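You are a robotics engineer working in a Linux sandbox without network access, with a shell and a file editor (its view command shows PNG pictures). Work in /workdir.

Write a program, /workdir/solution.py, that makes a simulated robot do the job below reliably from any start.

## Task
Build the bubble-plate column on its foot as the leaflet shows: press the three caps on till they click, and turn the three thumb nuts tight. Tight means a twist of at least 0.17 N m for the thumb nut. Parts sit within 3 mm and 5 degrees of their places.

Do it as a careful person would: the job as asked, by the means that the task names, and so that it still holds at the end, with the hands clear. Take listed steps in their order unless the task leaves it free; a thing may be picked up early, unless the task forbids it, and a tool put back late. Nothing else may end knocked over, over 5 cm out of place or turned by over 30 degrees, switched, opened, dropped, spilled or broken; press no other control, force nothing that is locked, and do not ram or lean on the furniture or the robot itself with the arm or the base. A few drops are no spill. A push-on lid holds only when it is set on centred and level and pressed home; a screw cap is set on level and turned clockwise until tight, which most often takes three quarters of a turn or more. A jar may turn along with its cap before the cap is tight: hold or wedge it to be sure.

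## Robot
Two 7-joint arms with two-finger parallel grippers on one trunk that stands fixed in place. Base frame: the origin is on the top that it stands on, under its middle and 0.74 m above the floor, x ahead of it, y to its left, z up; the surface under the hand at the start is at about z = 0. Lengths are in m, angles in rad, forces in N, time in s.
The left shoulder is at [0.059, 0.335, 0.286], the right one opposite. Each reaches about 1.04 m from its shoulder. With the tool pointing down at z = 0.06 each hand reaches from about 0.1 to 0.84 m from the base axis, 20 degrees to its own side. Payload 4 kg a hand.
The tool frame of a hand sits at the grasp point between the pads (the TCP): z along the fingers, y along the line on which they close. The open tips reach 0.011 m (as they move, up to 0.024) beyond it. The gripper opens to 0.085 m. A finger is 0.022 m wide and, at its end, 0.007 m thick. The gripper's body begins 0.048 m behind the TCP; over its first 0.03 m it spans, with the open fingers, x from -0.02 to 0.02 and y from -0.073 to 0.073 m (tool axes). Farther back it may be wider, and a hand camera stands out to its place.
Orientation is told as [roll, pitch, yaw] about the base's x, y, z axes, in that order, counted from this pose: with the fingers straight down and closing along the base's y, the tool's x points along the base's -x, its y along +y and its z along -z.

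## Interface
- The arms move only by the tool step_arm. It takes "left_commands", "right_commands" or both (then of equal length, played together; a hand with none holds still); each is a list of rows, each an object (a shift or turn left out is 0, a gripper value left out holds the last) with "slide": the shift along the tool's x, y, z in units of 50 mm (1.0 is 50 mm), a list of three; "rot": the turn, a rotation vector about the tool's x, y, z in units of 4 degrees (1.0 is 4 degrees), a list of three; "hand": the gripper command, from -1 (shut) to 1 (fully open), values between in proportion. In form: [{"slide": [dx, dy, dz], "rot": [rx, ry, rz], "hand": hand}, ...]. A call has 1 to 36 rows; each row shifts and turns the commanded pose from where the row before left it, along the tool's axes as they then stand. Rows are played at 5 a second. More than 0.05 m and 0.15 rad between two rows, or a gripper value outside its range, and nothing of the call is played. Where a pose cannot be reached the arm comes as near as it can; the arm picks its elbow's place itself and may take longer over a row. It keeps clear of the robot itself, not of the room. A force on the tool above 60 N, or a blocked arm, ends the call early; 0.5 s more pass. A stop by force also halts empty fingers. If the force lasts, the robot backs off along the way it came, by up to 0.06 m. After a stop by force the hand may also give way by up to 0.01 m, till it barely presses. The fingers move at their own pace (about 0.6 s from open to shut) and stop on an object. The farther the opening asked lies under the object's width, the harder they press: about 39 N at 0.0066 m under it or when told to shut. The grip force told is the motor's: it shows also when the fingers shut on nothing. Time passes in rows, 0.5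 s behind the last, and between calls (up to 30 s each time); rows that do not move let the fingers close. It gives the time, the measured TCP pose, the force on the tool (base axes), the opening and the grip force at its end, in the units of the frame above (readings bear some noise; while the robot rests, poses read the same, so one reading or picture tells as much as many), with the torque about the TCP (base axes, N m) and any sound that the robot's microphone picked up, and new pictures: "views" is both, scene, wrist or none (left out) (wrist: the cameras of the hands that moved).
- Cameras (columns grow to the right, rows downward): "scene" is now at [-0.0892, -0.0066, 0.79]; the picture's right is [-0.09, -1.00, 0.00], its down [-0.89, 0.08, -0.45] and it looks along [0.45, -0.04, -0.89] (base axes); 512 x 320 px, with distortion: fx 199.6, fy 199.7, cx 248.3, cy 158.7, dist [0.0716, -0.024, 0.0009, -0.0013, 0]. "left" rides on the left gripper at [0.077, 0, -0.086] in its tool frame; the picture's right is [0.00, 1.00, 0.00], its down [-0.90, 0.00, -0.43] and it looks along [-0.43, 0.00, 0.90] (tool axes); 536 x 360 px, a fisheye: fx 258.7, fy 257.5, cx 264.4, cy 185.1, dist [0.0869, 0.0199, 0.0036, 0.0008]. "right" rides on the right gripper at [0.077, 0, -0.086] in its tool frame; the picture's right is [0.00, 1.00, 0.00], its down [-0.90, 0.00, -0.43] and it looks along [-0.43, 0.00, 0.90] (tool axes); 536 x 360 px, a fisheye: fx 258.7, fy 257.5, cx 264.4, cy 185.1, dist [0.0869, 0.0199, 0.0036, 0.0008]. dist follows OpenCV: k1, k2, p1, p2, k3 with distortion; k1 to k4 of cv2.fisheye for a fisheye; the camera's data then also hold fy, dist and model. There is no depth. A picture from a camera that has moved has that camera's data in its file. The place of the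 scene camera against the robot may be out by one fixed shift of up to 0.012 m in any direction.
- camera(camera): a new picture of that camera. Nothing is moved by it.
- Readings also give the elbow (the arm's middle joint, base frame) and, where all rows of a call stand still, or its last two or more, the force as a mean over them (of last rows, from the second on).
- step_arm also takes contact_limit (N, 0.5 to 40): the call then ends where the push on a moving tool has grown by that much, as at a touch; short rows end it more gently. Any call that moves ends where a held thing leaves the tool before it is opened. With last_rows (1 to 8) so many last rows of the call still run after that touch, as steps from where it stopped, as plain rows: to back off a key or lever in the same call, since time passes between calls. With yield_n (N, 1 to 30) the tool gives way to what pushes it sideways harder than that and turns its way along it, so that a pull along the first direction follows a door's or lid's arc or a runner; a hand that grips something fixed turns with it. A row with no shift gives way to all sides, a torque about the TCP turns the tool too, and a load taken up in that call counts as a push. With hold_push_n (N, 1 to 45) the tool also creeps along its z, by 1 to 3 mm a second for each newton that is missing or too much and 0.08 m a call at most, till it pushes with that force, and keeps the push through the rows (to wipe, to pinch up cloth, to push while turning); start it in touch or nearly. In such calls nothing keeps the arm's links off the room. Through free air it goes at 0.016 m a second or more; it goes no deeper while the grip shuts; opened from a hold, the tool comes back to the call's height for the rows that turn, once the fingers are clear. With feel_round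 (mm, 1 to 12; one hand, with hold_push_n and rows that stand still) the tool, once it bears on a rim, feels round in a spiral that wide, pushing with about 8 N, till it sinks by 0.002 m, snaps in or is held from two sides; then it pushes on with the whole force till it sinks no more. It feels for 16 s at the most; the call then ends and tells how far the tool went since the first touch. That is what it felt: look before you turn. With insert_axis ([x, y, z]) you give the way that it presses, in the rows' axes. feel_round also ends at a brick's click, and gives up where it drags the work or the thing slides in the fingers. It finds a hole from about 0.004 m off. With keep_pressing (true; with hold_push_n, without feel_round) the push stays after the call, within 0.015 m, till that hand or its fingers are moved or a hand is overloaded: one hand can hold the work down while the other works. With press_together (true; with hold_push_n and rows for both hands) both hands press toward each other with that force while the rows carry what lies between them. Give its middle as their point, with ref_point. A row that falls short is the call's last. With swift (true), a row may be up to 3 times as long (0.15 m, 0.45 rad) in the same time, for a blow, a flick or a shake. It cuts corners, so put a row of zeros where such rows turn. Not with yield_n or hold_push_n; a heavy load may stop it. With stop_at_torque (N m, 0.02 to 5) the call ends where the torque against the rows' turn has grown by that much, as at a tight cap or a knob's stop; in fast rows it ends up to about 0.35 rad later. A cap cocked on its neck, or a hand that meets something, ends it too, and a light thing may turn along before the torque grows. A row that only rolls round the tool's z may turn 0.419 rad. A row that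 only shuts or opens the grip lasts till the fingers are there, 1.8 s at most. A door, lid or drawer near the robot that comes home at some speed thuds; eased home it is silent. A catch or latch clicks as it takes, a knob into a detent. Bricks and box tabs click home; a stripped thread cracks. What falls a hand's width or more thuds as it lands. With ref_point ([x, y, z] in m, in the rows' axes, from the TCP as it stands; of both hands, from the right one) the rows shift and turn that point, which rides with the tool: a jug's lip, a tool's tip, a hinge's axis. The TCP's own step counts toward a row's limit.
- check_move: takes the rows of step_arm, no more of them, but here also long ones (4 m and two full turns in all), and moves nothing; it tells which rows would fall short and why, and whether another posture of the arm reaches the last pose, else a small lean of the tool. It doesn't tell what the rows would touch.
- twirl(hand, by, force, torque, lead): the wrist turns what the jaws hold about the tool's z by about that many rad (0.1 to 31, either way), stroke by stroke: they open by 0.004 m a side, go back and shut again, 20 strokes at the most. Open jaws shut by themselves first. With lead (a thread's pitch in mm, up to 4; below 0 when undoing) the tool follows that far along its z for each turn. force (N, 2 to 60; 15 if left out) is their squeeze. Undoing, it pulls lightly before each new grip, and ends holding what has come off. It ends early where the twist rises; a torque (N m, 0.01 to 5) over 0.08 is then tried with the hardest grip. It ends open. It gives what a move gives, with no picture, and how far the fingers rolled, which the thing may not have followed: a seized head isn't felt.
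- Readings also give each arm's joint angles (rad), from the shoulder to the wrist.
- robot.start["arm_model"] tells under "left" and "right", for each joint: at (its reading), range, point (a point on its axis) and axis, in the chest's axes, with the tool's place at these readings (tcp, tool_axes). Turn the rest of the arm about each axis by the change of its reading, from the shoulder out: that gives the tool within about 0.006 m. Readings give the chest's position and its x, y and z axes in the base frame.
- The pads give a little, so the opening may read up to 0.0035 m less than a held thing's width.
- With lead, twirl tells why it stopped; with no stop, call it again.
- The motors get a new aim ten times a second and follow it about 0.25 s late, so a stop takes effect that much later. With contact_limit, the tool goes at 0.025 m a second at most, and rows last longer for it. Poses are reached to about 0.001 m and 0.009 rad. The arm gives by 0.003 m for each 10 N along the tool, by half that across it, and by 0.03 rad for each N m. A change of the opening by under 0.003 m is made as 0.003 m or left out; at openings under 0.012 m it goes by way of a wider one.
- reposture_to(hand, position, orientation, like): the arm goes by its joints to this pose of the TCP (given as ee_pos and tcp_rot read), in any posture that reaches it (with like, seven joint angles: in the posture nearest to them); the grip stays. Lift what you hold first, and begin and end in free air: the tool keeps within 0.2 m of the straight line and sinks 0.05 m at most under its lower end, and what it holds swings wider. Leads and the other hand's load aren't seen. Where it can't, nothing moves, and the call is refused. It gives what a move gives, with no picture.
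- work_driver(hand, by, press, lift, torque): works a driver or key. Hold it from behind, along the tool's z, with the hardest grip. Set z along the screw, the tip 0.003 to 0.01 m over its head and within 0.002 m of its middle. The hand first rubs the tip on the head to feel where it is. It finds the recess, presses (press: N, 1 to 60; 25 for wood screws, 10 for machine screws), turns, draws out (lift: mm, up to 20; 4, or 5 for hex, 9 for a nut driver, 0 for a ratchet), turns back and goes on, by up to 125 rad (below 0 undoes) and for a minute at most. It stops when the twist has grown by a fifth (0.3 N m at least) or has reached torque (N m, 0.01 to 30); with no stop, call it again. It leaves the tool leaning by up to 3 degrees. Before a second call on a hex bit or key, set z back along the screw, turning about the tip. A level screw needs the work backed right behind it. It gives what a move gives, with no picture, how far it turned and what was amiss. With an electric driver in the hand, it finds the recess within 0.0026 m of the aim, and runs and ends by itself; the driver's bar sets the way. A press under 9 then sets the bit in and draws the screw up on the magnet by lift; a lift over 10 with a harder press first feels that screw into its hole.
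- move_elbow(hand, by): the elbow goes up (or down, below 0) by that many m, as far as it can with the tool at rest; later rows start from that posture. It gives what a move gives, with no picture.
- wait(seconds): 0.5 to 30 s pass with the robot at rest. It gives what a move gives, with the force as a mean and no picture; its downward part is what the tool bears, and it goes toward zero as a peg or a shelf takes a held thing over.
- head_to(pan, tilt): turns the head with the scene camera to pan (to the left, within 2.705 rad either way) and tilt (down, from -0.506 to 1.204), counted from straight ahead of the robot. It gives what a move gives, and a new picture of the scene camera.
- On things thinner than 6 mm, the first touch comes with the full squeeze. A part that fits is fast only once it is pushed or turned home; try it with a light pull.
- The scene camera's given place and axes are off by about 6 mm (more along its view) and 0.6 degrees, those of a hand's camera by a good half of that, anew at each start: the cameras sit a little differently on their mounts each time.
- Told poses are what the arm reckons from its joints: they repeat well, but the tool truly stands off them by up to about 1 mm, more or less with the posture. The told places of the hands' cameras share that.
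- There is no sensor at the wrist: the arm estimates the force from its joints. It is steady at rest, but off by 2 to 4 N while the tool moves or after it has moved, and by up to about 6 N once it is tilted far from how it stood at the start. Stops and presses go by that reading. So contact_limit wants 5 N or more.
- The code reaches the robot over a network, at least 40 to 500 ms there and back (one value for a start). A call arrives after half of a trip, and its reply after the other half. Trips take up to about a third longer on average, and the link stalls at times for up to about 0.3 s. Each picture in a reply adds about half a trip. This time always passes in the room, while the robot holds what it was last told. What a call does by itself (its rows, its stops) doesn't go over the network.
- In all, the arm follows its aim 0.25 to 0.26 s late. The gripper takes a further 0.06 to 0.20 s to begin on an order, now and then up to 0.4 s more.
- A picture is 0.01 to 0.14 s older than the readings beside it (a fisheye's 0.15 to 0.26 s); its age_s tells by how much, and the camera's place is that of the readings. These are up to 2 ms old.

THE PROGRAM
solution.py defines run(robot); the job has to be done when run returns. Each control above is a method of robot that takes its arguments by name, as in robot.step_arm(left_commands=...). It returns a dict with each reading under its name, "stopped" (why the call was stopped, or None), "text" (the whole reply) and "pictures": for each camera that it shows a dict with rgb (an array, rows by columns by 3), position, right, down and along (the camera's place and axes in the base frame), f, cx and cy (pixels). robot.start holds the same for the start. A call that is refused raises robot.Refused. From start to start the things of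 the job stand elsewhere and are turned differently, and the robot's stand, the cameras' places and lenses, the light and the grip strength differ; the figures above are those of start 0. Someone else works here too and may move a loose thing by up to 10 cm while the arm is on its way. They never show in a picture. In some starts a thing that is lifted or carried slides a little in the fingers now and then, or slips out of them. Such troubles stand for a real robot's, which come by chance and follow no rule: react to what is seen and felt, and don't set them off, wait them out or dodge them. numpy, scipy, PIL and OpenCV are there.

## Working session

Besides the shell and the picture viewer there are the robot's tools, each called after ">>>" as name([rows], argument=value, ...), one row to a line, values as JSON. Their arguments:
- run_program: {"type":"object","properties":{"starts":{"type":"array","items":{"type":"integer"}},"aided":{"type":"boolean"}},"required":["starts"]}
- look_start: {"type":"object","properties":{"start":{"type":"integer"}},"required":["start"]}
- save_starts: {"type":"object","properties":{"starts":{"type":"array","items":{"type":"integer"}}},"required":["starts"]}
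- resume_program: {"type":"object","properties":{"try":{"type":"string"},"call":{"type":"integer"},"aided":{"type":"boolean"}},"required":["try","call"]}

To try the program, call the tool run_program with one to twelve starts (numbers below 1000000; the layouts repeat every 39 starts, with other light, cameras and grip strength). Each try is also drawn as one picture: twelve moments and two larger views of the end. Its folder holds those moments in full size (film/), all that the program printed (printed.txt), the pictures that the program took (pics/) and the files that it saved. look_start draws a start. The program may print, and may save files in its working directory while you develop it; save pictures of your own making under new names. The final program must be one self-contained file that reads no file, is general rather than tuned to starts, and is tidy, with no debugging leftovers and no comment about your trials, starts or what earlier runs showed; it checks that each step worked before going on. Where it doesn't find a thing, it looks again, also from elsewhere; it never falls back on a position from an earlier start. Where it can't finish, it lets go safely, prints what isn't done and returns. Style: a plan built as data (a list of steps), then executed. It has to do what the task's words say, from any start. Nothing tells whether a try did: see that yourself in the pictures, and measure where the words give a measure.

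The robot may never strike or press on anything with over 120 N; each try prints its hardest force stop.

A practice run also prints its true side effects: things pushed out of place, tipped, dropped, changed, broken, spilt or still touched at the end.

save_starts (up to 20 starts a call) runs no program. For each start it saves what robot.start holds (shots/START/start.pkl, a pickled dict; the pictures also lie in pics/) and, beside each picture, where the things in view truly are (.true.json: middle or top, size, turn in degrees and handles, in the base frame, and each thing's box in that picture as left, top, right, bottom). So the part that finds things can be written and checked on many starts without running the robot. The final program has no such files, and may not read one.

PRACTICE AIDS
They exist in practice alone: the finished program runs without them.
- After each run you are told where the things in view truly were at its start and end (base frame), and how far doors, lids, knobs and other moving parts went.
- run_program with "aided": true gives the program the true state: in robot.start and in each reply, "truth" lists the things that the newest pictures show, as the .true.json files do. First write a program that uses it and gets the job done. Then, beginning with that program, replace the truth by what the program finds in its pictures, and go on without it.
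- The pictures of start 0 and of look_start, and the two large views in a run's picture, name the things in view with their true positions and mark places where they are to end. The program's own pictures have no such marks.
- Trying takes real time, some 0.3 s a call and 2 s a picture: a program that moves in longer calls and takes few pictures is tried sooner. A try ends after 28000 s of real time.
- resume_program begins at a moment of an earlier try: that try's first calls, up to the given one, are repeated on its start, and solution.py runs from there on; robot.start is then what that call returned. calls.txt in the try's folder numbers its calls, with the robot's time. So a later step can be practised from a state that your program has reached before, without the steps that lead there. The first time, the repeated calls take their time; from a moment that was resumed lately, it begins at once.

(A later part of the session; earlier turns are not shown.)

```bash
cd /workdir && wc -l src/*.py && cat src/a_head.py src/b_hand.py
```

```text
   94 src/a_head.py
  295 src/b_hand.py
  130 src/c_view.py
  226 src/d_shapes.py
  255 src/e_find.py
  127 src/f_room.py
  248 src/g_world.py
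  317 src/h_grasp.py
  222 src/i_steps.py
   85 src/j_run.py
   33 src/z_debug.py
 2032 total
"""Builds the bubble-plate column on its foot: plate, pipe, three caps, glass, gasket, flange and three thumb nuts.

Lengths are in metres, angles in radians, poses are 4 x 4 matrices in the base frame.
"""
import itertools
from dataclasses import dataclass, field
from functools import cached_property, lru_cache

import cv2
import numpy as np
from scipy import ndimage
from scipy.spatial import cKDTree
from scipy.spatial.distance import cdist
from scipy.spatial.transform import Rotation

MM = 0.001
DEG = np.pi / 180
TURN = 2 * np.pi
UP = np.array([0.0, 0.0, 1.0])


class Trouble(Exception):
    """A step did not work."""


# ---------------------------------------------------------------- geometry

def pose(position=(0, 0, 0), rotation=None):
    T = np.eye(4)
    T[:3, 3] = position
    if rotation is not None:
        T[:3, :3] = rotation
    return T


def rot(vector):
    return cv2.Rodrigues(np.asarray(vector, float))[0]


def rotvec(R):
    return Rotation.from_matrix(R[:3, :3]).as_rotvec()


def spin(angle):
    return pose(rotation=rot([0, 0, angle]))


def inverse(T):
    return pose(-T[:3, :3].T @ T[:3, 3], T[:3, :3].T)


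def apply(T, points):
    return points @ T[:3, :3].T + T[:3, 3]


def shifted(T, shift):
    return pose(T[:3, 3] + shift, T[:3, :3])


def unit(vector):
    return vector / (np.linalg.norm(vector, axis=-1, keepdims=True) + 1e-12)


def polar(radius, angle, z=0.0):
    return np.array([radius * np.cos(angle), radius * np.sin(angle), z])


def wrap(angle, period=TURN):
    return (angle + period / 2) % period - period / 2


def lean_to(axis):
    """The rotation vector that takes the vertical to this axis by the shortest way."""
    hinge = np.cross(UP, axis)
    if np.linalg.norm(hinge) < 1e-9:
        return np.array([0.0 if axis[2] > 0 else np.pi, 0.0, 0.0])
    return unit(hinge) * np.arctan2(np.linalg.norm(hinge), axis[2])


def tilt_of(T):
    return float(np.arccos(np.clip(T[2, 2], -1, 1)))


def yaw_of(T):
    """The turn of a pose about its own axis, once that axis is stood upright."""
    R = rot(-lean_to(T[:3, 2])) @ T[:3, :3]
    return float(np.arctan2(R[1, 0], R[0, 0]))


def apart(a, b):
    """The distance between two poses or points, seen from above."""
    a, b = (p[:2, 3] if np.ndim(p) == 2 else np.asarray(p)[:2] for p in (a, b))
    return float(np.linalg.norm(a - b))


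# ---------------------------------------------------------------- the hand

DOWN = pose(rotation=np.diag([-1.0, 1.0, -1.0]))
CAMERA_MOUNT = pose([0.077, 0, -0.086], np.array([[0, 1, 0], [-0.9025, 0, -0.4307], [-0.4307, 0, 0.9025]]).T)
FULL_OPEN = 0.0851
WRIST = 0.3095
GIVE = 0.3 * MM
UPPER_ARM, FOREARM, LINK_RADIUS = 0.4208, 0.3143, 0.05
SHORTEST, LONGEST = 0.25, 0.718


def tip_reach(width):
    """How far the finger tips stand beyond the TCP at this opening."""
    return np.sqrt(0.0575 ** 2 - (width / 2 - 0.0057) ** 2) - 0.033


@lru_cache(maxsize=64)
def hand_boxes(width):
    """The hand at this opening as boxes (lowest corner, highest corner) in tool axes."""
    w, t = width / 2 / MM, tip_reach(width) / MM
    knee = np.interp(w, [0, 10, 42.5], [60, 64, 70]), np.interp(w, [0, 10, 42.5], [-62, -68, -88])
    finger = [(11, w, w + 7, t - 38, t), (9, w, w + 13, t - 38, t - 6), (13.5, w - 1, w + 17, t - 50, t - 33)]
    for share in np.linspace(0, 1, 6):
        y, z = w + 26 + share * (knee[0] - 6 - w - 26), t - 45 + share * (knee[1] + 5 - t + 45)
        finger.append((13.5 + 4.5 * min(1, 2 * share), y - 10, y + 7, z - 7, z + 6))
        y, z = w + 6 + share * (7 - w), t - 43 + share * (-34 - t)
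        finger.append((15 + 4.5 * min(1, 2 * share), y - 6, y + 6, z - 6, z + 6))
    boxes = [[(-x, y0, z0), (x, y1, z1)] for x, y0, y1, z0, z1 in finger]
    boxes += [[(-x, -y1, z0), (x, -y0, z1)] for x, y0, y1, z0, z1 in finger]
    boxes += [[(-15, -22, -65), (15, 22, -47)], [(-20, -knee[0], -100), (20, knee[0], -62)],
              [(-38, -38, -200), (38, 38, -98)], [(-57, -16, -118), (-30, 16, -79)],
              [(35, -46, -164), (81, 46, -139)], [(-46, -46, -360), (46, 46, -200)],
              [(35, -14, -125), (98, 14, -81)]]
    return np.array(boxes) * MM


@lru_cache(maxsize=64)
def hand_corners(width):
    boxes = hand_boxes(width)
    return np.vstack([boxes[:, pick, [0, 1, 2]] for pick in itertools.product((0, 1), repeat=3)])


def lowest(T, width):
    return (hand_corners(width) @ T[2, :3]).min() + T[2, 3]


def slant_cost(T):
    """What it costs to work with the tool slanted like this rather than straight down."""
    return 1 + T[2, 2] if T[2, 2] < -np.cos(68 * DEG) else np.inf


def outward(T):
    """The way on which the fingers come to a part and leave it: as straight up as their pads allow."""
    return unit(UP - T[2, 1] * T[:3, 1])


def gaps(points, boxes):
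    """The distance from each point to the nearest of the boxes."""
    beyond = np.maximum(boxes[:, 0] - points[:, None], points[:, None] - boxes[:, 1])
    return np.sqrt((np.maximum(beyond, 0) ** 2).sum(2).min(1))


def behind_boxes(eye, rays, boxes):
    """Which of the rays from the eye meet a box before they end."""
    rays = np.where(np.abs(rays) < 1e-9, 1e-9, rays)
    hit = np.zeros(len(rays), bool)
    for low, high in boxes:
        a, b = (low - eye) / rays, (high - eye) / rays
        enter, leave = np.minimum(a, b).max(1), np.maximum(a, b).min(1)
        hit |= (enter < leave) & (enter > 0) & (enter < 1)
    return hit


def grown(boxes, margin):
    return boxes + np.array([[-margin], [margin]])


class Arm:
    """One arm, which keeps count of the pose that it was last told to take."""

    def __init__(self, robot, name, readings):
        self.robot, self.name, self.readings = robot, name, readings
        self.side = 1 if name == "left" else -1
        self.shoulder = np.array([0.06, 0.33 * self.side, 0.286])
        self.aim = self.pose
        self.camera_fix = np.zeros(9)
        self.heard = []
        self.parked, self.berth = False, None
        self.foot = None
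        self.balked = []
        self.load = self.sighting = None

    def reading(self, key):
        return self.readings[f"{self.name}_{key}"]

    @property
    def pose(self):
        return pose(self.reading("ee_pos"), Rotation.from_euler("xyz", self.reading("tcp_rot")).as_matrix()) @ DOWN

    @property
    def width(self):
        return round(self.reading("grip_width"), 4)

    @property
    def borne(self):
        return self.reading("contact_force")[2]

    def call(self, control, **arguments):
        try:
            reply = getattr(self.robot, control)(**arguments)
        except self.robot.Refused as refusal:
            raise Trouble(f"{control} was refused: {refusal}") from None
        self.readings.update(reply)
        self.readings["stopped"] = reply.get("stopped")
        if reply.get("heard"):
            self.heard.append(str(reply["heard"]))
        trace(self, control, arguments, reply)  #D
        return reply

    def posture(self, T):
        """A tool pose as the wrist's distance and heading from the shoulder, the height, the roll and the lean."""
        out = T[:3, 3] - WRIST * T[:3, 2] - self.shoulder
        heading = np.arctan2(out[1], out[0])
        turned = spin(-heading) @ T @ DOWN
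        return np.array([np.hypot(*out[:2]), heading, T[2, 3], yaw_of(turned) % TURN, *lean_to(turned[:3, 2])[:2]])

    def from_posture(self, posture):
        distance, heading, height, roll, *lean = posture
        T = spin(heading) @ pose(rotation=rot([*lean, 0])) @ spin(roll) @ DOWN
        T[:2, 3] = (self.shoulder + polar(distance, heading) + WRIST * T[:3, 2])[:2]
        T[2, 3] = height
        return T

    def present_posture(self):
        posture = self.posture(self.aim)
        roll = np.pi - self.side * self.reading("joint angles")[6]
        posture[3] = roll + wrap(posture[3] - roll)
        return posture

    def joints(self, T):
        """Where the elbow and the wrist are at this tool pose, with the elbow up."""
        wrist = T[:3, 3] - WRIST * T[:3, 2]
        out = wrist - self.shoulder
        span = np.linalg.norm(out)
        bend = np.arccos(np.clip((span ** 2 + FOREARM ** 2 - UPPER_ARM ** 2) / (2 * span * FOREARM), -1, 1))
        return wrist - FOREARM * rot(unit(np.array([-out[1], out[0], 0])) * bend) @ out / span, wrist

    def links(self, elbow, wrist):
        return np.vstack([np.linspace(self.shoulder, elbow, 9)[3:], np.linspace(elbow, wrist, 7)[1:]])

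    def body(self):
        """Points along the hand and the arm as they are now, and the room to be left round each."""
        hand = self.pose[:3, 3] - np.linspace(0.02, WRIST, 7)[:, None] * self.pose[:3, 2]
        links = self.links(np.array(self.reading("elbow")), hand[-1])
        return np.vstack([hand, links]), np.r_[0.06, 0.1, 0.1, 0.1, 0.06, 0.06, 0.06, [LINK_RADIUS + 0.025] * len(links)]

    def shuns(self, T):
        """Whether the arm has failed to get to a pose much like this one before."""
        return any(apart(T, bad) < 0.03 and np.linalg.norm(rotvec(inverse(T) @ bad)) < 25 * DEG for bad in self.balked)

    def strain(self, T, most_roll=160 * DEG):
        """How near the arm is to the ends of its joints at this pose: 1 or more is out of reach."""
        elbow, wrist = self.joints(T)
        out, forearm = wrist - self.shoulder, unit(wrist - elbow)
        hinge = unit(np.cross(forearm, T[:3, 2]))
        twist = np.arccos(np.clip(hinge @ unit(np.array([-out[1], out[0], 0])), -1, 1))
        flex = np.arccos(np.clip(forearm @ T[:3, 2], -1, 1))
        roll = np.arccos(np.clip(-hinge @ T[:3, 1], -1, 1))
        return max((np.linalg.norm(out) - 0.485) / (LONGEST - 0.485), (0.485 - np.hypot(*out[:2])) / (0.485 - SHORTEST),
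                   twist / (95 * DEG), abs(flex - 62 * DEG) / (54 * DEG), roll / most_roll,
                   abs(np.arctan2(out[1], out[0])) / (135 * DEG))

    def raised(self, posture, height):
        """This posture with the tool at least that high, and drawn in if it has to be."""
        if height <= posture[2]:
            return posture
        posture = np.r_[posture[:2], height, posture[3:]]
        rise = height + WRIST * np.cos(np.hypot(*posture[4:])) - self.shoulder[2]
        posture[0] = np.clip(posture[0], SHORTEST + 0.01, np.sqrt((LONGEST - 0.015) ** 2 - rise ** 2))
        return posture

    def sweep(self, a, b):
        """Tool poses from one posture to another: this way never winds the wrist past its stop."""
        count = int(np.abs((b - a) * [1, max(a[0], b[0]), 1, 0.15, 0.3, 0.3]).max() / 0.012) + 1
        return [self.from_posture(posture) for posture in np.linspace(a, b, count + 1)[1:]]

    def line(self, goal, count=40):
        turn, shift = rotvec(inverse(self.aim) @ goal), goal[:3, 3] - self.aim[:3, 3]
        return [pose(self.aim[:3, 3] + shift * share, self.aim[:3, :3] @ rot(turn * share))
                for share in np.linspace(0, 1, count + 1)[1:]]

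    def rows(self, path, stride):
        """Rows that follow the path from the present aim, each at most one stride long."""
        rows, at = [], self.aim
        for T, following in zip(path, path[1:] + [None]):
            if following is not None:
                further = inverse(at) @ following
                if np.linalg.norm(further[:3, 3]) <= stride and np.linalg.norm(rotvec(further)) <= 0.14:
                    continue
            step = inverse(at) @ T
            shift, turn = step[:3, 3], rotvec(step)
            parts = int(max(np.linalg.norm(shift) / stride, np.linalg.norm(turn) / 0.14) * 0.999) + 1
            rows += [{"slide": (rot(-turn * i / parts) @ shift / parts / 0.05).tolist(),
                      "rot": (turn / parts / (4 * DEG)).tolist()} for i in range(parts)]
            at = T
        return rows

    def play(self, rows, **options):
        """Plays the rows; tells why they were stopped, if they were."""
        for first in range(0, len(rows), 36):
            reply = self.call("step_arm", **{f"{self.name}_commands": rows[first:first + 36]}, **options)
            if reply["stopped"]:
                self.aim = self.pose
                return reply["stopped"]
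        return None

    def follow(self, path, stride=0.04, width=None, **options):
        rows = self.rows(path, stride)
        if width is not None:
            rows[0]["hand"] = self.opening(width)
        self.aim = path[-1]
        return self.play(rows, **options)

    def go(self, goal, stride=0.02, width=None, **options):
        """Moves straight through free air and comes to rest at the goal."""
        stopped = self.follow(self.line(goal), stride, width, **options)
        if stopped:
            raise Trouble(f"the {self.name} arm was {stopped}")
        self.settle(goal)

    def settle(self, goal):
        for last in (False, False, True):
            self.rest()
            miss = inverse(goal) @ self.pose
            far, turned = np.linalg.norm(miss[:3, 3]), np.linalg.norm(rotvec(miss))
            if far < (4 if last else 1.8) * MM and turned < (2 if last else 0.9) * DEG:
                return
            self.aim = self.pose
            if last or far > 0.04 or turned > 20 * DEG or self.follow(self.line(goal), 0.01):
                self.balked.append(goal)
                raise Trouble(f"the {self.name} arm does not get to its aim")

    def creep(self, goal, stride=2 * MM, force=8):
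        """Moves gently to a goal close by, and takes out on the way what the arm has missed its last aim by."""
        self.aim = self.pose
        allowed = (2.5 if self.touch(goal, stride, force) else 5) * MM
        if np.linalg.norm((self.pose - goal)[:3, 3]) > allowed:
            if self.load is None:
                self.balked.append(goal)
            raise Trouble(f"something is in the way of the {self.name} hand")
        note(f"      crept {np.round((goal - self.pose)[:3, 3] / MM, 1)} {np.round(rotvec(inverse(self.pose) @ goal) / DEG, 2)}")  #D

    def touch(self, goal, stride=1 * MM, force=6):
        """Moves straight toward the goal until something bears on the tool; tells whether anything did."""
        stopped = self.follow(self.line(goal), stride, contact_limit=force)
        self.rest()
        return stopped is not None

    def push(self, force, **options):
        """Presses straight down with this force."""
        self.play([{}] * 8, hold_push_n=force, insert_axis=(-self.pose[2, :3]).tolist(), **options)
        self.aim = self.pose

    def ease(self, idle):
        """Takes the push off the tool; idle is the upward force that it read when it was free."""
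        self.rest()
        self.aim = self.pose
        self.follow([shifted(self.aim, GIVE * max(0.0, self.borne - idle - 2) * UP)], 3 * MM)
        self.rest()
        self.aim = self.pose

    def raise_elbow(self):
        elbow, wrist = self.joints(self.pose)
        if np.linalg.norm(self.reading("elbow") - elbow) > 0.07:
            try:
                self.call("move_elbow", hand=self.name, by=0.25)
            except Trouble:
                pass

    def rest(self):
        self.call("wait", seconds=0.5)

    @staticmethod
    def opening(width):
        return float(np.clip(2 * width / FULL_OPEN - 1, -1, 1))

    def grip(self, width):
        self.play([{"hand": self.opening(width)}])

    def picture(self):
        picture = self.robot.camera(camera=self.name)["pictures"][self.name]
        trace_view(self, picture)  #D
        return View(picture, self, self.pose, self.width)
```

```bash
cd /workdir && cat src/h_grasp.py
```

```text
# ---------------------------------------------------------------- taking hold and setting down

@dataclass(frozen=True)
class Hold:
    """Where a part can be pinched, in millimetres: upright strips (bottom, top) at a place, the part's width there,
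    heights for the finger tips when they come from above, the best first, and how far the tool may lean."""
    place: tuple
    strips: tuple
    width: float
    tips: tuple
    most_lean: int
    yaws: tuple = (0,)


HOLDS = {PLATE: Hold((10.25, 0), ((9, 18),), 44.4, (9.5, 12), 45, (0, 180)),
         PIPE: Hold((0, 0), ((24, 48), (0, 16)), 12.4, (34, 38, 42), 150),
         CAP: Hold((0, 0), ((0, 19),), 19.6, (10, 12, 6), 150),
         GLASS: Hold((0, 0), ((35, 70),), 75, (50, 58), 60),
         GASKET: Hold((0, 34.5), ((6, 10),), 11.5, (2, 4.5, 6), 30, (0, 180)),
         FLANGE: Hold((0, 0), ((10, 36),), 35, (14, 22), 45, tuple(range(0, 120, 20))),
         NUT: Hold((0, 0), ((6, 16),), 23.8, (5.5, 8, 10), 150)}
IN_HAND = np.array([0.6 * MM, 3 * MM, 0.5 * MM, 0.3 * DEG, 0.3 * DEG, 0])
SLIDING = np.array([4 * MM, 1 * MM, 4 * MM, 1 * DEG, 4 * DEG, 0])


@dataclass
class Grasp:
    cost: float
    arm: Arm = None
    tool: np.ndarray = None
    grip: np.ndarray = None
    opening: float = 0.0
    goal: np.ndarray = None


def width_of(shape):
    return round(HOLDS[shape].width * MM, 4)


def turns_of(shape):
    """The turns about its own axis that leave a part as it was."""
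    return [spin(angle) for angle in np.arange(0, TURN - 1e-6, shape.period or 4 * DEG)]


def pinched(shape, strip, grip):
    """The length of the strip that lies between the pads, as a share of what is needed to hold the part well."""
    points = np.array([[*HOLDS[shape].place, z] for z in np.arange(strip[0] + 0.5, strip[1])]) * MM
    x, _, z = apply(inverse(grip), points).T
    return ((np.abs(x) < 9.5 * MM) & (z < tip_reach(width_of(shape)))).sum() / min(len(points), 10)


@lru_cache(maxsize=None)
def grips(shape, slanted):
    """Tool poses in the part's own axes that hold it, each with a cost."""
    hold, width, found = HOLDS[shape], width_of(shape), []
    ways = [(0.3 * rank, hold.strips[0], tip, 0, 0) for rank, tip in enumerate(hold.tips)]
    for strip, lean, depth in itertools.product(hold.strips * slanted, range(-hold.most_lean, hold.most_lean + 1, 15), (8, 5, 2)):
        heights = np.mean(strip) + np.array([0, 0.25 * np.ptp(strip) * np.sign(np.cos(lean * DEG))])
        ways += [(0.4 + (8 - depth) / 10, strip, height, lean, depth) for height in heights if lean]
    for (cost, strip, height, lean, depth), yaw, aside in itertools.product(ways, hold.yaws, (0, 4, -4, 8, -8)):
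        grip = (pose(np.array([*hold.place, height]) * MM) @ spin(yaw * DEG) @ pose(rotation=rot([0, lean * DEG, 0]))
                @ DOWN @ pose([aside * MM, 0, depth * MM - tip_reach(width)]))
        share, skin = pinched(shape, strip, grip), apply(inverse(grip), shape.skin)
        if share >= 0.5 and gaps(skin, hand_boxes(round(width + 5 * MM, 4))).min() > 0.7 * MM:
            found.append((cost + (aside / 8) ** 2 + max(0, 1 - share), grip))
    return found


def plan_grasp(world, thing, goals, slanted, start):
    """The easiest way to take a thing from a start such that the same grip can set it at a goal.

    Each goal is given with its arm.
    """
    shape, best, choices = thing.shape, Grasp(np.inf), []
    rooms = {arm: world.room(arm, but=[thing]) for arm, _ in goals}
    turns = np.array(turns_of(shape))
    for cost, grip in grips(shape, slanted):
        least = sum(min(map(slant_cost, place @ turns @ grip)) for place in (start, goals[0][1]))
        choices.append((cost + least, cost, grip))
    for least, cost, grip in sorted(choices, key=lambda choice: choice[0]):
        if least >= best.cost - 0.15:
            break
        picks = {arm: room.easiest(start @ turns @ grip, width_of(shape)) for arm, room in rooms.items()}
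        for arm, goal in goals:
            taking, tool, opening = picks[arm]
            if cost + taking < best.cost:
                total = cost + taking + rooms[arm].easiest(goal @ turns @ grip, width_of(shape))[0]
                best = Grasp(total, arm, tool, grip, opening, goal) if total < best.cost else best
    note("  grasp", shape.name, best.arm and (best.arm.name, round(best.cost, 2), best.opening, tell(inverse(start) @ best.tool @ DOWN), "tool", tell(best.tool @ DOWN)))  #D
    return best


def track(world, thing, views):
    """Fits the thing anew to these views. The last one must still show it in its place."""
    others = around(thing.middle, world.things(thing))
    leeway = np.minimum(leeway_of(thing) + TURNING * bool(thing.shape.period), [1, 1, 0.5 * MM, 1, 1, 1])
    last = refine(thing, views[-1:], leeway, others, (4, 2.5, 1.5))
    note("    track", thing.shape.name, np.round((last.middle - thing.middle) / MM, 1), round(last.support, 2), round(credit(last, views[-1:], others), 2))  #D
    if credit(last, views[-1:], others) < 0.7 * LIKELY or apart(last.middle, thing.middle) > 4 * MM:
        world.lose(thing)
        raise Trouble(f"the {thing.shape.name} is no longer in its place")
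    thing.pose = refine(thing, views, leeway, others, (2.5, 1.5)).pose
    note("     ->", tell(thing.pose), versus(thing))  #D


def way_out(world, thing):
    """The least sideways shift that gets a thing out from under whatever hangs over it."""
    skin = thing.skin[::len(thing.skin) // 600 + 1]
    points = np.vstack([other.skin for other in world.column + world.loose])
    points = points[(points[:, 2] > skin[:, 2].min() + 0.01) & (np.hypot(*(points - thing.middle)[:, :2].T) < 0.12)]
    tree = cKDTree(points[:, :2])
    for shift in sorted(disc(0.04, 4 * MM), key=np.linalg.norm) if len(points) else ():
        distances, nearest = tree.query((skin + shift)[:, :2])
        if not ((distances < 3 * MM) & (points[nearest, 2] > skin[:, 2])).any():
            return shift
    return np.zeros(3)


def fit_load(world, arm, view, start, leeway, reaches):
    """The held part's pose in the tool's axes, as the view shows it."""
    turning = TURNING * bool(start.shape.period)
    fit = refine(Thing(start.shape, view.tool @ start.pose), [view], leeway + turning, world.column, reaches, view.tool[:3, :3])
    return Thing(fit.shape, inverse(view.tool) @ fit.pose, fit.support)


def take(world, thing, views, grasp):
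    """Picks the thing up, with a look at it before each move."""
    arm, shape, grip, way = grasp.arm, thing.shape, grasp.grip, outward(grasp.tool)
    thing.pose = grasp.tool @ inverse(grip)
    views = [view for view in views if view.arm is arm]
    world.travel(arm, world.room(arm).clear_of(grasp.tool, way, grasp.opening), grasp.opening)
    for back in (0.008 + thing.skin[:, 2].max() - lowest(grasp.tool, width_of(shape)), 0.0):
        views.append(arm.picture())
        track(world, thing, views)
        arm.creep(shifted(thing.pose @ grip, back * way), 4 * MM if back else 2 * MM)
    views.append(arm.picture())
    track(world, thing, views)
    arm.grip(0)
    arm.rest()
    if abs(arm.width - width_of(shape)) > 3 * MM:
        raise Trouble(f"the fingers did not close on the {shape.name}")
    view = arm.picture()
    arm.load = fit_load(world, arm, view, Thing(shape, inverse(view.tool) @ thing.pose), IN_HAND, (4, 2.5, 1.5))
    arm.sighting = fit_load(world, arm, view, arm.load, SLIDING, (2, 1.5, 1.5))
    note("    held", tell(DOWN @ arm.load.pose), round(arm.load.support, 2), "planned", tell(DOWN @ inverse(grip)), "free", tell(DOWN @ arm.sighting.pose))  #D
    world.lose(thing)
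    shift = way_out(world, thing)
    for step in [3 * MM * UP, shift, 8 * MM * UP] if shift.any() else [10 * MM * UP]:
        arm.go(shifted(arm.aim, step), 3 * MM)
    arm.go(world.room(arm).clear_of(arm.aim, UP, arm.width), 0.01)


def check_load(world, arm):
    """Looks how the part sits in the fingers now, since it may have slid."""
    shape, before = arm.load.shape, arm.sighting
    if abs(arm.width - width_of(shape)) > 4 * MM:
        raise Trouble(f"the {shape.name} has left the fingers")
    view = arm.picture()
    now = fit_load(world, arm, view, before, SLIDING, (2, 1.5, 1.5))
    if now.support < 0.8 * before.support:
        shifts = disc(0.012, MM)[:, [0, 2, 1]] @ view.tool[:3, :3].T
        guesses = [slid(Thing(shape, view.tool @ pose(rotation=rot([0, pitch * DEG, 0])) @ before.pose), [view], shifts, world.column)
                   for pitch in range(-20, 21, 4)]
        guess = max(guesses, key=lambda thing: thing.support)
        wide = fit_load(world, arm, view, Thing(shape, inverse(view.tool) @ guess.pose), SLIDING, (3, 2, 1.5, 1.5))
        now = max(now, wide, key=lambda thing: thing.support)
    change = now.pose @ inverse(before.pose)
    note("    load", np.round((now.middle - before.middle) / MM, 1), np.round(rotvec(change) / DEG, 1), round(before.support, 2), round(now.support, 2), versus(Thing(shape, view.tool @ arm.load.pose)))  #D
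    if now.support < 0.5 * before.support:
        raise Trouble(f"the {shape.name} is not to be seen in the fingers")
    shift, ray = now.middle - before.middle, unit(before.middle - CAMERA_MOUNT[:3, 3])
    if np.linalg.norm(np.cross(shift, ray)) > 0.45 * MM or abs(shift @ ray) > 3 * MM or np.linalg.norm(rotvec(change)) > 2 * DEG:
        note("    SLID")  #D
        arm.load, arm.sighting = Thing(shape, change @ arm.load.pose), now
    return view


def bring(world, arm, goal, entry, blind=False):
    """Carries the held part to just above the height where it enters its place.

    Gives the tool's pose with the part at the goal, and the opening that lets it go there.
    """
    shape, room = arm.load.shape, world.room(arm)
    turns, chosen = [goal @ turn for turn in turns_of(shape)], None
    for stage in ("away", "over", "near"):
        held = arm.load
        if stage != "away" and not blind:
            check_load(world, arm)
        if chosen is None or arm.load is not held:
            _, tool, opening = room.easiest([T @ inverse(arm.load.pose) for T in turns], width_of(shape))
            if tool is None:
                raise Trouble(f"the {shape.name} sits badly in the fingers")
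            chosen = tool
        over = room.clear_of(shifted(chosen, (entry - goal[2, 3]) * UP), UP, arm.width)
        if stage == "away":
            world.travel(arm, over)
        else:
            if np.linalg.norm(rotvec(inverse(arm.aim) @ chosen)) > 12 * DEG:
                arm.go(room.clear_of(arm.aim, UP, arm.width), 0.01)
                world.travel(arm, over)
            arm.go(pose([*chosen[:2, 3], arm.aim[2, 3]], chosen[:3, :3]), 0.005)
            arm.creep(shifted(chosen, (entry - goal[2, 3] + (0.01 if stage == "over" else 0.004)) * UP), 4 * MM)
    return chosen, opening


def lower(arm, tool, slack, searches=0):
    """Lowers the held part until it is borne with the tool at this pose, feeling for the way in where it sticks."""
    def height():
        return (arm.pose - tool)[2, 3]

    arm.aim, track = arm.pose, tool
    for attempt in range(searches + 1):
        if attempt:
            arm.push(10, feel_round=4)
            track = arm.aim
            note("    felt", np.round((arm.pose - tool)[:3, 3] / MM, 1))  #D
        ends = [(max(height() - 0.012, 0), MM), (0.008, 3 * MM), (-slack - 4 * MM, MM)]
        for end, stride in ends if not attempt or height() > slack else ():
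            if end < height() and arm.touch(pose([*track[:2, 3], tool[2, 3] + end], track[:3, :3]), stride):
                break
        note("    lower", np.round((arm.pose - tool)[:3, 3] / MM, 1))  #D
        if abs(arm.width - width_of(arm.load.shape)) > 4 * MM or apart(arm.pose, tool) > 5 * MM:
            raise Trouble(f"the {arm.load.shape.name} has slid off its place")
        if height() < -slack - 2 * MM:
            raise Trouble(f"nothing bears the {arm.load.shape.name}")
        if height() < slack:
            return
    raise Trouble(f"the {arm.load.shape.name} does not go down into its place")


def let_go(world, arm, opening):
    """Opens the fingers and backs away; gives the part as it was left."""
    thing = Thing(arm.load.shape, arm.pose @ arm.load.pose, SURE)
    arm.grip(opening)
    arm.load = None
    world.loose.append(thing)
    withdraw(world, arm)
    return thing


def withdraw(world, arm):
    way = UP if arm.load else outward(arm.aim)
    arm.follow(arm.line(shifted(arm.aim, 0.012 * way)), 3 * MM)
    arm.follow(arm.line(world.room(arm).clear_of(arm.aim, way, arm.width)), 0.01)
    arm.rest()
    arm.aim = arm.pose


def leave_load(world, arm):
    """As a last resort, lowers the held part onto whatever is under it and lets go."""
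    arm.touch(shifted(arm.aim, -arm.aim[2, 3] * UP), 2 * MM)
    let_go(world, arm, arm.width + 8 * MM)


def free_spots(world, shape, but=None):
    """Free places on the mat for a part, those first that both arms reach well."""
    spots = ground((0.1, -0.5), (0.7, 0.5), 0.02).reshape(-1, 3)
    spots = spots[(world.table.margin(spots) > 0.12) & (world.table.to_wall(spots) > 0.25)]
    taken = np.vstack([world.clutter, *(thing.skin for thing in world.things(but))])
    space = cKDTree(taken[:, :2]).query(spots[:, :2])[0] - shape.radius
    reach = sum(((np.hypot(*(spots - arm.shoulder)[:, :2].T) - 0.47) / 0.2) ** 4 for arm in world.arms)
    crowd = np.maximum(0, 0.19 - np.hypot(*(spots - world.column[0].pose[:3, 3])[:, :2].T)) / 0.03
    cost = np.minimum(reach, 3 + 0.1 * reach) + crowd + (np.maximum(0, 0.08 - space) / 0.03) ** 2
    return spots[space > 0.03][np.argsort(cost[space > 0.03])]


def set_down(world, arm, goal, blind=False):
    """Puts the held part on the mat; blind, it does so without knowing just how the part sits in the fingers."""
    slack = 0.03 if blind else 4 * MM
    tool, opening = bring(world, arm, shifted(goal, slack * UP), goal[2, 3] + slack, blind)
    idle = arm.borne
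    lower(arm, shifted(tool, -slack * UP), slack)
    arm.ease(idle)
    let_go(world, arm, opening)


def plan_aside(world, thing):
    """A grasp that stands the thing on a free spot, or else lays it there such that the next one can stand it up."""
    def plan(start, goals):
        return plan_grasp(world, thing, [(arm, goal) for goal in goals for arm in world.arms], True, start)

    def lying(spot, yaw, short=0.0):
        return resting(shape, spot, 0.0, TILTS[shape][0] + short, yaw).pose

    shape, spots, starts = thing.shape, [], [thing.pose]
    for spot in free_spots(world, shape, thing):
        if len(spots) < 3 and all(apart(spot, other) > 0.09 for other in spots):
            spots.append(spot)
    if shape is GLASS:
        starts.append(thing.pose @ pose(shape.height * UP, rot([np.pi, 0, 0])))
    for spot, start in itertools.product(spots, starts):
        if (grasp := plan(start, [pose(spot)])).arm is not None:
            return grasp
    for spot, short in itertools.product(spots if shape in TILTS else (), (0, 15 * DEG)):
        yaws = sorted(np.arange(0, TURN, 45 * DEG), key=lambda yaw: plan(lying(spot, yaw), [pose(spot)]).cost)
        if (grasp := plan(thing.pose, [lying(spot, yaw, short) for yaw in yaws[:4]])).arm is not None:
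            return grasp
    return None


def stand_aside(world, thing, views, make_room=True):
    """Moves a part toward standing upright on a free spot, where it can be taken straight from above."""
    grasp = plan_aside(world, thing)
    if grasp is None:
        space = {other: apart(other.middle, thing.middle) - other.shape.radius for other in world.loose if other is not thing}
        neighbour = min(space, key=space.get, default=None)
        if not make_room or neighbour is None or space[neighbour] > 0.1:
            raise Trouble(f"there is no way to take the {thing.shape.name}")
        return stand_aside(world, *world.locate(neighbour.shape, neighbour.middle), False)
    spot = apply(grasp.goal, thing.shape.middle)
    world.inspect(spot, 0.25, 0.13)
    if not any(apart(spot, free) < 0.01 for free in free_spots(world, thing.shape, thing)):
        raise Trouble(f"the spot for the {thing.shape.name} is not free")
    take(world, thing, views, grasp)
    set_down(world, grasp.arm, grasp.goal)
```

```bash
cd /workdir && cat src/i_steps.py src/j_run.py
```

```text
# ---------------------------------------------------------------- the steps

@dataclass(frozen=True)
class Seat:
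    """A part's place, in millimetres: the height of its underside there and where it first meets the column,
    how much higher it may stop, and its offset from the axis of the part that centres it."""
    shape: Shape
    base: Shape
    height: float
    entry: float
    slack: float
    radius: float = 0.0
    angle: float = 0.0


THREAD = 1 * MM
NUT_DOWN, NUT_TIGHT = 128.4 * MM, 127 * MM
TIGHT, SQUEEZE, FACET_RISE = 0.22, 27, 0.5 * MM


def seen_by(world, arm):
    """From the column's poses to the same as this arm reckons them."""
    return arm.foot @ inverse(world.column[0].pose)


def seat_pose(world, seat):
    base = next(thing for thing in world.column if thing.shape is seat.base)
    yaw = yaw_of(world.column[0].pose)
    yaw += wrap(yaw_of(base.pose) - yaw, TURN / 3) if base.shape.period else 0.0
    place = base.pose[:3, 3] * [1, 1, 0] + polar(seat.radius * MM, yaw + seat.angle * DEG, seat.height * MM)
    return pose(place) @ spin(yaw)


def builders(world):
    return [arm for arm in world.arms if arm.foot is not None]


def examine(world, seat, arms=None, least=LIKELY):
    """The part in or near its seat as close views show it, or None."""
    goal = seat_pose(world, seat)
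    target = apply(goal, seat.shape.middle)
    top = max(thing.skin[:, 2].max() for thing in world.column + [Thing(seat.shape, goal)])
    views = world.look_round(target, top + 0.125 - target[2], arms or builders(world))
    views = [view for view in views if view.arm is views[-1].arm]
    if not views:
        raise Trouble("the column cannot be looked at")
    frame = seen_by(world, views[0].arm)
    others = [Thing(thing.shape, frame @ thing.pose) for thing in world.column if thing is not world.seated.get(seat)]
    bands = np.split(np.arange(-7, seat.entry - seat.height + 3) * MM, [5, 10])
    shifts = [np.vstack([disc(2 * MM, MM) + z * UP for z in band]) for band in bands]
    leeway = np.array([3 * MM, 3 * MM, 3 * MM, 3 * DEG, 3 * DEG, 3 * DEG * bool(seat.shape.period)])
    fit = max((refine(slid(Thing(seat.shape, frame @ goal), views, band, others), views, leeway, others, (2.5, 1.5, 1.5))
               for band in shifts), key=lambda thing: thing.support)
    fit = Thing(fit.shape, inverse(frame) @ fit.pose, credit(fit, views, others) if fit.shape is not GLASS else fit.support)
    note("  examined", seat.shape.name, tell(inverse(goal) @ fit.pose), round(fit.support, 2), versus(fit))  #D
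    return fit if fit.support > least else None


def confirm(world, seat, arms=None, least=LIKELY):
    """Looks whether the part sits in its seat, and if so counts it as a part of the column."""
    fit, goal = examine(world, seat, arms, least), seat_pose(world, seat)
    if fit is None:
        return False
    world.loose = [thing for thing in world.loose if thing.shape is not fit.shape or apart(thing.middle, fit.middle) > 0.015]
    proud = (fit.pose - goal)[2, 3] / MM
    if apart(fit.pose, goal) > 2.5 * MM or not -5 < proud < max(seat.slack, 2.8) or tilt_of(fit.pose) > 4.5 * DEG:
        world.loose.append(fit)
        return False
    world.seated[seat] = Thing(fit.shape, pose([*fit.pose[:2, 3], goal[2, 3]]) @ spin(yaw_of(fit.pose)), fit.support)
    world.column.append(world.seated[seat])
    return True


def clear_foot(world):
    """Takes out whatever lies in the foot."""
    while inside := [thing for thing in world.loose if apart(thing.middle, world.column[0].pose) < RING.radius]:
        stand_aside(world, *world.locate(inside[0].shape, inside[0].middle))


def fetch(world, seat):
    """Gets a part for this seat into a hand that can set it in; gives that arm."""
    for most in (2.8, np.inf, np.inf, np.inf, np.inf):
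        thing, views = world.locate(seat.shape)
        goals = [(arm, seen_by(world, arm) @ seat_pose(world, seat)) for arm in builders(world)]
        grasp = plan_grasp(world, thing, goals, False, thing.pose)
        if grasp.cost < most:
            take(world, thing, views, grasp)
            return grasp.arm
        stand_aside(world, thing, views)
    raise Trouble(f"there is no way to bring the {seat.shape.name} to its place")


def clicks(arm):
    return any(word in sound for sound in arm.heard for word in ("snap", "click"))


def set_in(world, seat):
    """Puts a part into its seat; a cap is pressed on before it is let go."""
    if seat in world.tried and confirm(world, seat, least=SURE):
        return
    arm = fetch(world, seat)
    tool, opening = bring(world, arm, seen_by(world, arm) @ seat_pose(world, seat), seat.entry * MM)
    world.tried.add(seat)
    idle = arm.borne
    arm.heard.clear()
    lower(arm, tool, seat.slack * MM, searches=3)
    if seat.shape is CAP and not clicks(arm):
        arm.push(26)
    if seat.shape is CAP and clicks(arm):
        world.clicked.add(seat)
    arm.ease(idle)
    let_go(world, arm, opening)
    if not confirm(world, seat, [arm]):
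        raise Trouble(f"the {seat.shape.name} does not sit in its place")


def reach_for(world, thing, height, width):
    """Brings the arm that has it easiest down over a part of the column, its finger tips to this height."""
    choices = []
    for arm in builders(world):
        place = apply(seen_by(world, arm), thing.pose[:3, 3] * [1, 1, 0]) + (height + tip_reach(width)) * UP
        poses = [pose(place) @ spin(yaw) @ DOWN for yaw in np.arange(0, TURN, 6 * DEG)]
        cost, tool, opening = world.room(arm, but=[thing]).easiest(poses, width)
        choices.append((cost + 0.3 * arm.parked, arm, tool, opening))
    _, arm, tool, opening = min(choices, key=lambda choice: choice[0])
    if tool is None:
        raise Trouble(f"the {thing.shape.name} cannot be reached")
    opening = opening if width else 0.0
    world.travel(arm, world.room(arm).clear_of(tool, UP, opening), opening)
    arm.creep(shifted(tool, 0.014 * UP), 4 * MM)
    arm.creep(tool)
    return arm


def press_home(world, seat):
    """Presses a cap that has not clicked yet with the shut finger tips."""
    if seat in world.clicked:
        return
    cap = world.seated[seat]
    arm = reach_for(world, cap, cap.pose[2, 3] + CAP.height + 6 * MM, 0.0)
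    idle = arm.borne
    arm.heard.clear()
    arm.touch(shifted(arm.aim, -0.012 * UP))
    for force in (30, 40):
        if not clicks(arm):
            arm.push(force)
    arm.ease(idle)
    withdraw(world, arm)
    if not clicks(arm):
        raise Trouble("the cap does not click")
    world.clicked.add(seat)


def turn_nut(arm, nut, angle, **options):
    """Turns the nut between the fingers clockwise by this angle, or till the twist stops them."""
    rolled, stopped = 0.0, None
    while not stopped and rolled < angle - 0.3:
        reply = arm.call("twirl", hand=arm.name, by=angle - rolled, lead=THREAD / MM, **options)
        stopped, rolled = reply["stopped"], rolled + max(abs(reply.get("fingers rolled", 0.0)), 0.5)
    arm.aim = arm.pose
    nut.pose[2, 3] = max(nut.pose[2, 3] - rolled / TURN * THREAD, NUT_TIGHT)
    if stopped and "twist" not in stopped:
        raise Trouble(f"turning the nut ended since {stopped}")


def reach_nut(world, nut):
    return reach_for(world, nut, nut.pose[2, 3] + 5.5 * MM, width_of(NUT))


def run_down(world, seat):
    """Turns a nut down its rod until it is just over the flange."""
    nut = world.seated[seat]
    for _ in range(4):
        arm = reach_nut(world, nut)
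        turn_nut(arm, nut, max(1.0, (nut.pose[2, 3] - NUT_DOWN) / THREAD * TURN))
        withdraw(world, arm)
        fit = examine(world, seat)
        if fit is None:
            raise Trouble("the nut is not on its rod")
        nut.pose[2, 3] = fit.pose[2, 3]
        if nut.pose[2, 3] < NUT_DOWN + 0.9 * MM:
            return
    raise Trouble("the nut does not run down its rod")


def stands_fast(arm):
    """Whether the nut between the fingers stays put when they turn.

    The wrist's torque reading is too rough for a thumb nut, so the pads serve as a slip clutch: with this squeeze it
    takes some 0.25 N m to make them ride up over the corners of the nut's facets, which shows in their opening.
    """
    for under in (2 * MM, 5.5 * MM, width_of(NUT)):
        arm.grip(width_of(NUT) - under)
        if arm.reading("grasp_force") >= SQUEEZE:
            break
    if abs(arm.width - width_of(NUT)) > 3 * MM:
        raise Trouble("the fingers did not close on the nut")
    widths = [arm.width]
    while len(widths) < 18 and widths[-1] - min(widths) < FACET_RISE:
        arm.follow([arm.aim @ spin(3.5 * DEG)])
        widths.append(arm.width)
    note("    slip test", arm.reading("grasp_force"), np.round(np.array(widths) / MM, 1))  #D
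    arm.grip(width_of(NUT) + 10 * MM)
    return widths[-1] - min(widths) >= FACET_RISE


def tighten(world, seats):
    """Tightens the nuts by turns, a little at a time so that the flange stays level, until all three stand fast."""
    for _ in range(12):
        fast = []
        for nut in map(world.seated.get, seats):
            arm = reach_nut(world, nut)
            fast.append(stands_fast(arm))
            if not fast[-1]:
                turn_nut(arm, nut, 2.6, torque=TIGHT)
            withdraw(world, arm)
        note("  round", fast)  #D
        if all(fast):
            return
    raise Trouble("the nuts do not get tight")


# ---------------------------------------------------------------- the plan

CAP_SEATS = [Seat(CAP, PLATE, 51, 67, 4, RISER_CIRCLE, angle) for angle in (60, 180, 300)]
NUT_SEATS = [Seat(NUT, FOOT, 133, 136, 1.7, ROD_CIRCLE, angle) for angle in (0, 120, 240)]
PLAN = [
    ("find the foot and the parts", World.take_stock),
    ("clear the foot", clear_foot),
    ("slide the plate down the rods", set_in, Seat(PLATE, FOOT, 48, 136, 2.5)),
    ("put the pipe into the plate", set_in, Seat(PIPE, PLATE, 33, 51, 2.5)),
    *[step for number, seat in enumerate(CAP_SEATS, 1) for step in (
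        (f"set cap {number} on its riser", set_in, seat),
        (f"press cap {number} till it clicks", press_home, seat))],
    ("stand the glass on the plate", set_in, Seat(GLASS, PLATE, 50.7, 56, 2.5)),
    ("lay the gasket on the glass", set_in, Seat(GASKET, GLASS, 114, 121, 2.5)),
    ("slide the flange onto the rods", set_in, Seat(FLANGE, FOOT, 124, 136, 2.5)),
    *[step for number, seat in enumerate(NUT_SEATS, 1) for step in (
        (f"set nut {number} on its rod", set_in, seat),
        (f"run nut {number} down", run_down, seat))],
    ("turn the three nuts tight", tighten, NUT_SEATS),
]
ATTEMPTS = 8


def recover(world, blind):
    """Gets the hands free and clear after a step has gone wrong."""
    for arm in world.arms:
        if arm.parked or world.table is None:
            continue
        arm.rest()
        arm.aim = arm.pose
        if arm.load and arm.width < 3 * MM:
            world.last_seen[arm.load.shape] = arm.pose[:3, 3] * [1, 1, 0]
            arm.load = None
        if not arm.load and arm.reading("grasp_force") > 5:
            arm.grip(arm.width + 8 * MM)
        withdraw(world, arm)
        if arm.load:
            set_down(world, arm, pose(free_spots(world, arm.load.shape)[0]), blind)


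def get_clear(world, blind):
    try:
        recover(world, blind)
        return True
    except Trouble as trouble:
        print(f"getting clear: {trouble}")
        note("TROUBLE in recovery", trouble)  #D
        return False


def perform(world, title, action, *arguments):
    """Tries a step until it has worked; tells whether it has."""
    for _ in range(ATTEMPTS):
        try:
            note("STEP", title)  #D
            action(world, *arguments)
            return True
        except Trouble as trouble:
            print(f"{title}: {trouble}")
            note("TROUBLE", trouble)  #D
        if not any(get_clear(world, blind) for blind in (False, True, True)):
            break
    return False


def stand_back(world):
    for arm in world.arms:
        if arm.load:
            leave_load(world, arm)
        world.park(arm)


def run(robot):
    robot = spy(robot)  #D
    world = World(robot)
    done = len(list(itertools.takewhile(lambda step: perform(world, *step), PLAN)))
    if world.table is not None:
        perform(world, "take the hands away", stand_back)
    if done < len(PLAN):
        print("Not done: " + "; ".join(title for title, *_ in PLAN[done:]))
    else:
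        print("The column is built: all three caps clicked and all three nuts are tight.")
    note("END", done, len(PLAN), round(time.process_time()))  #D
```

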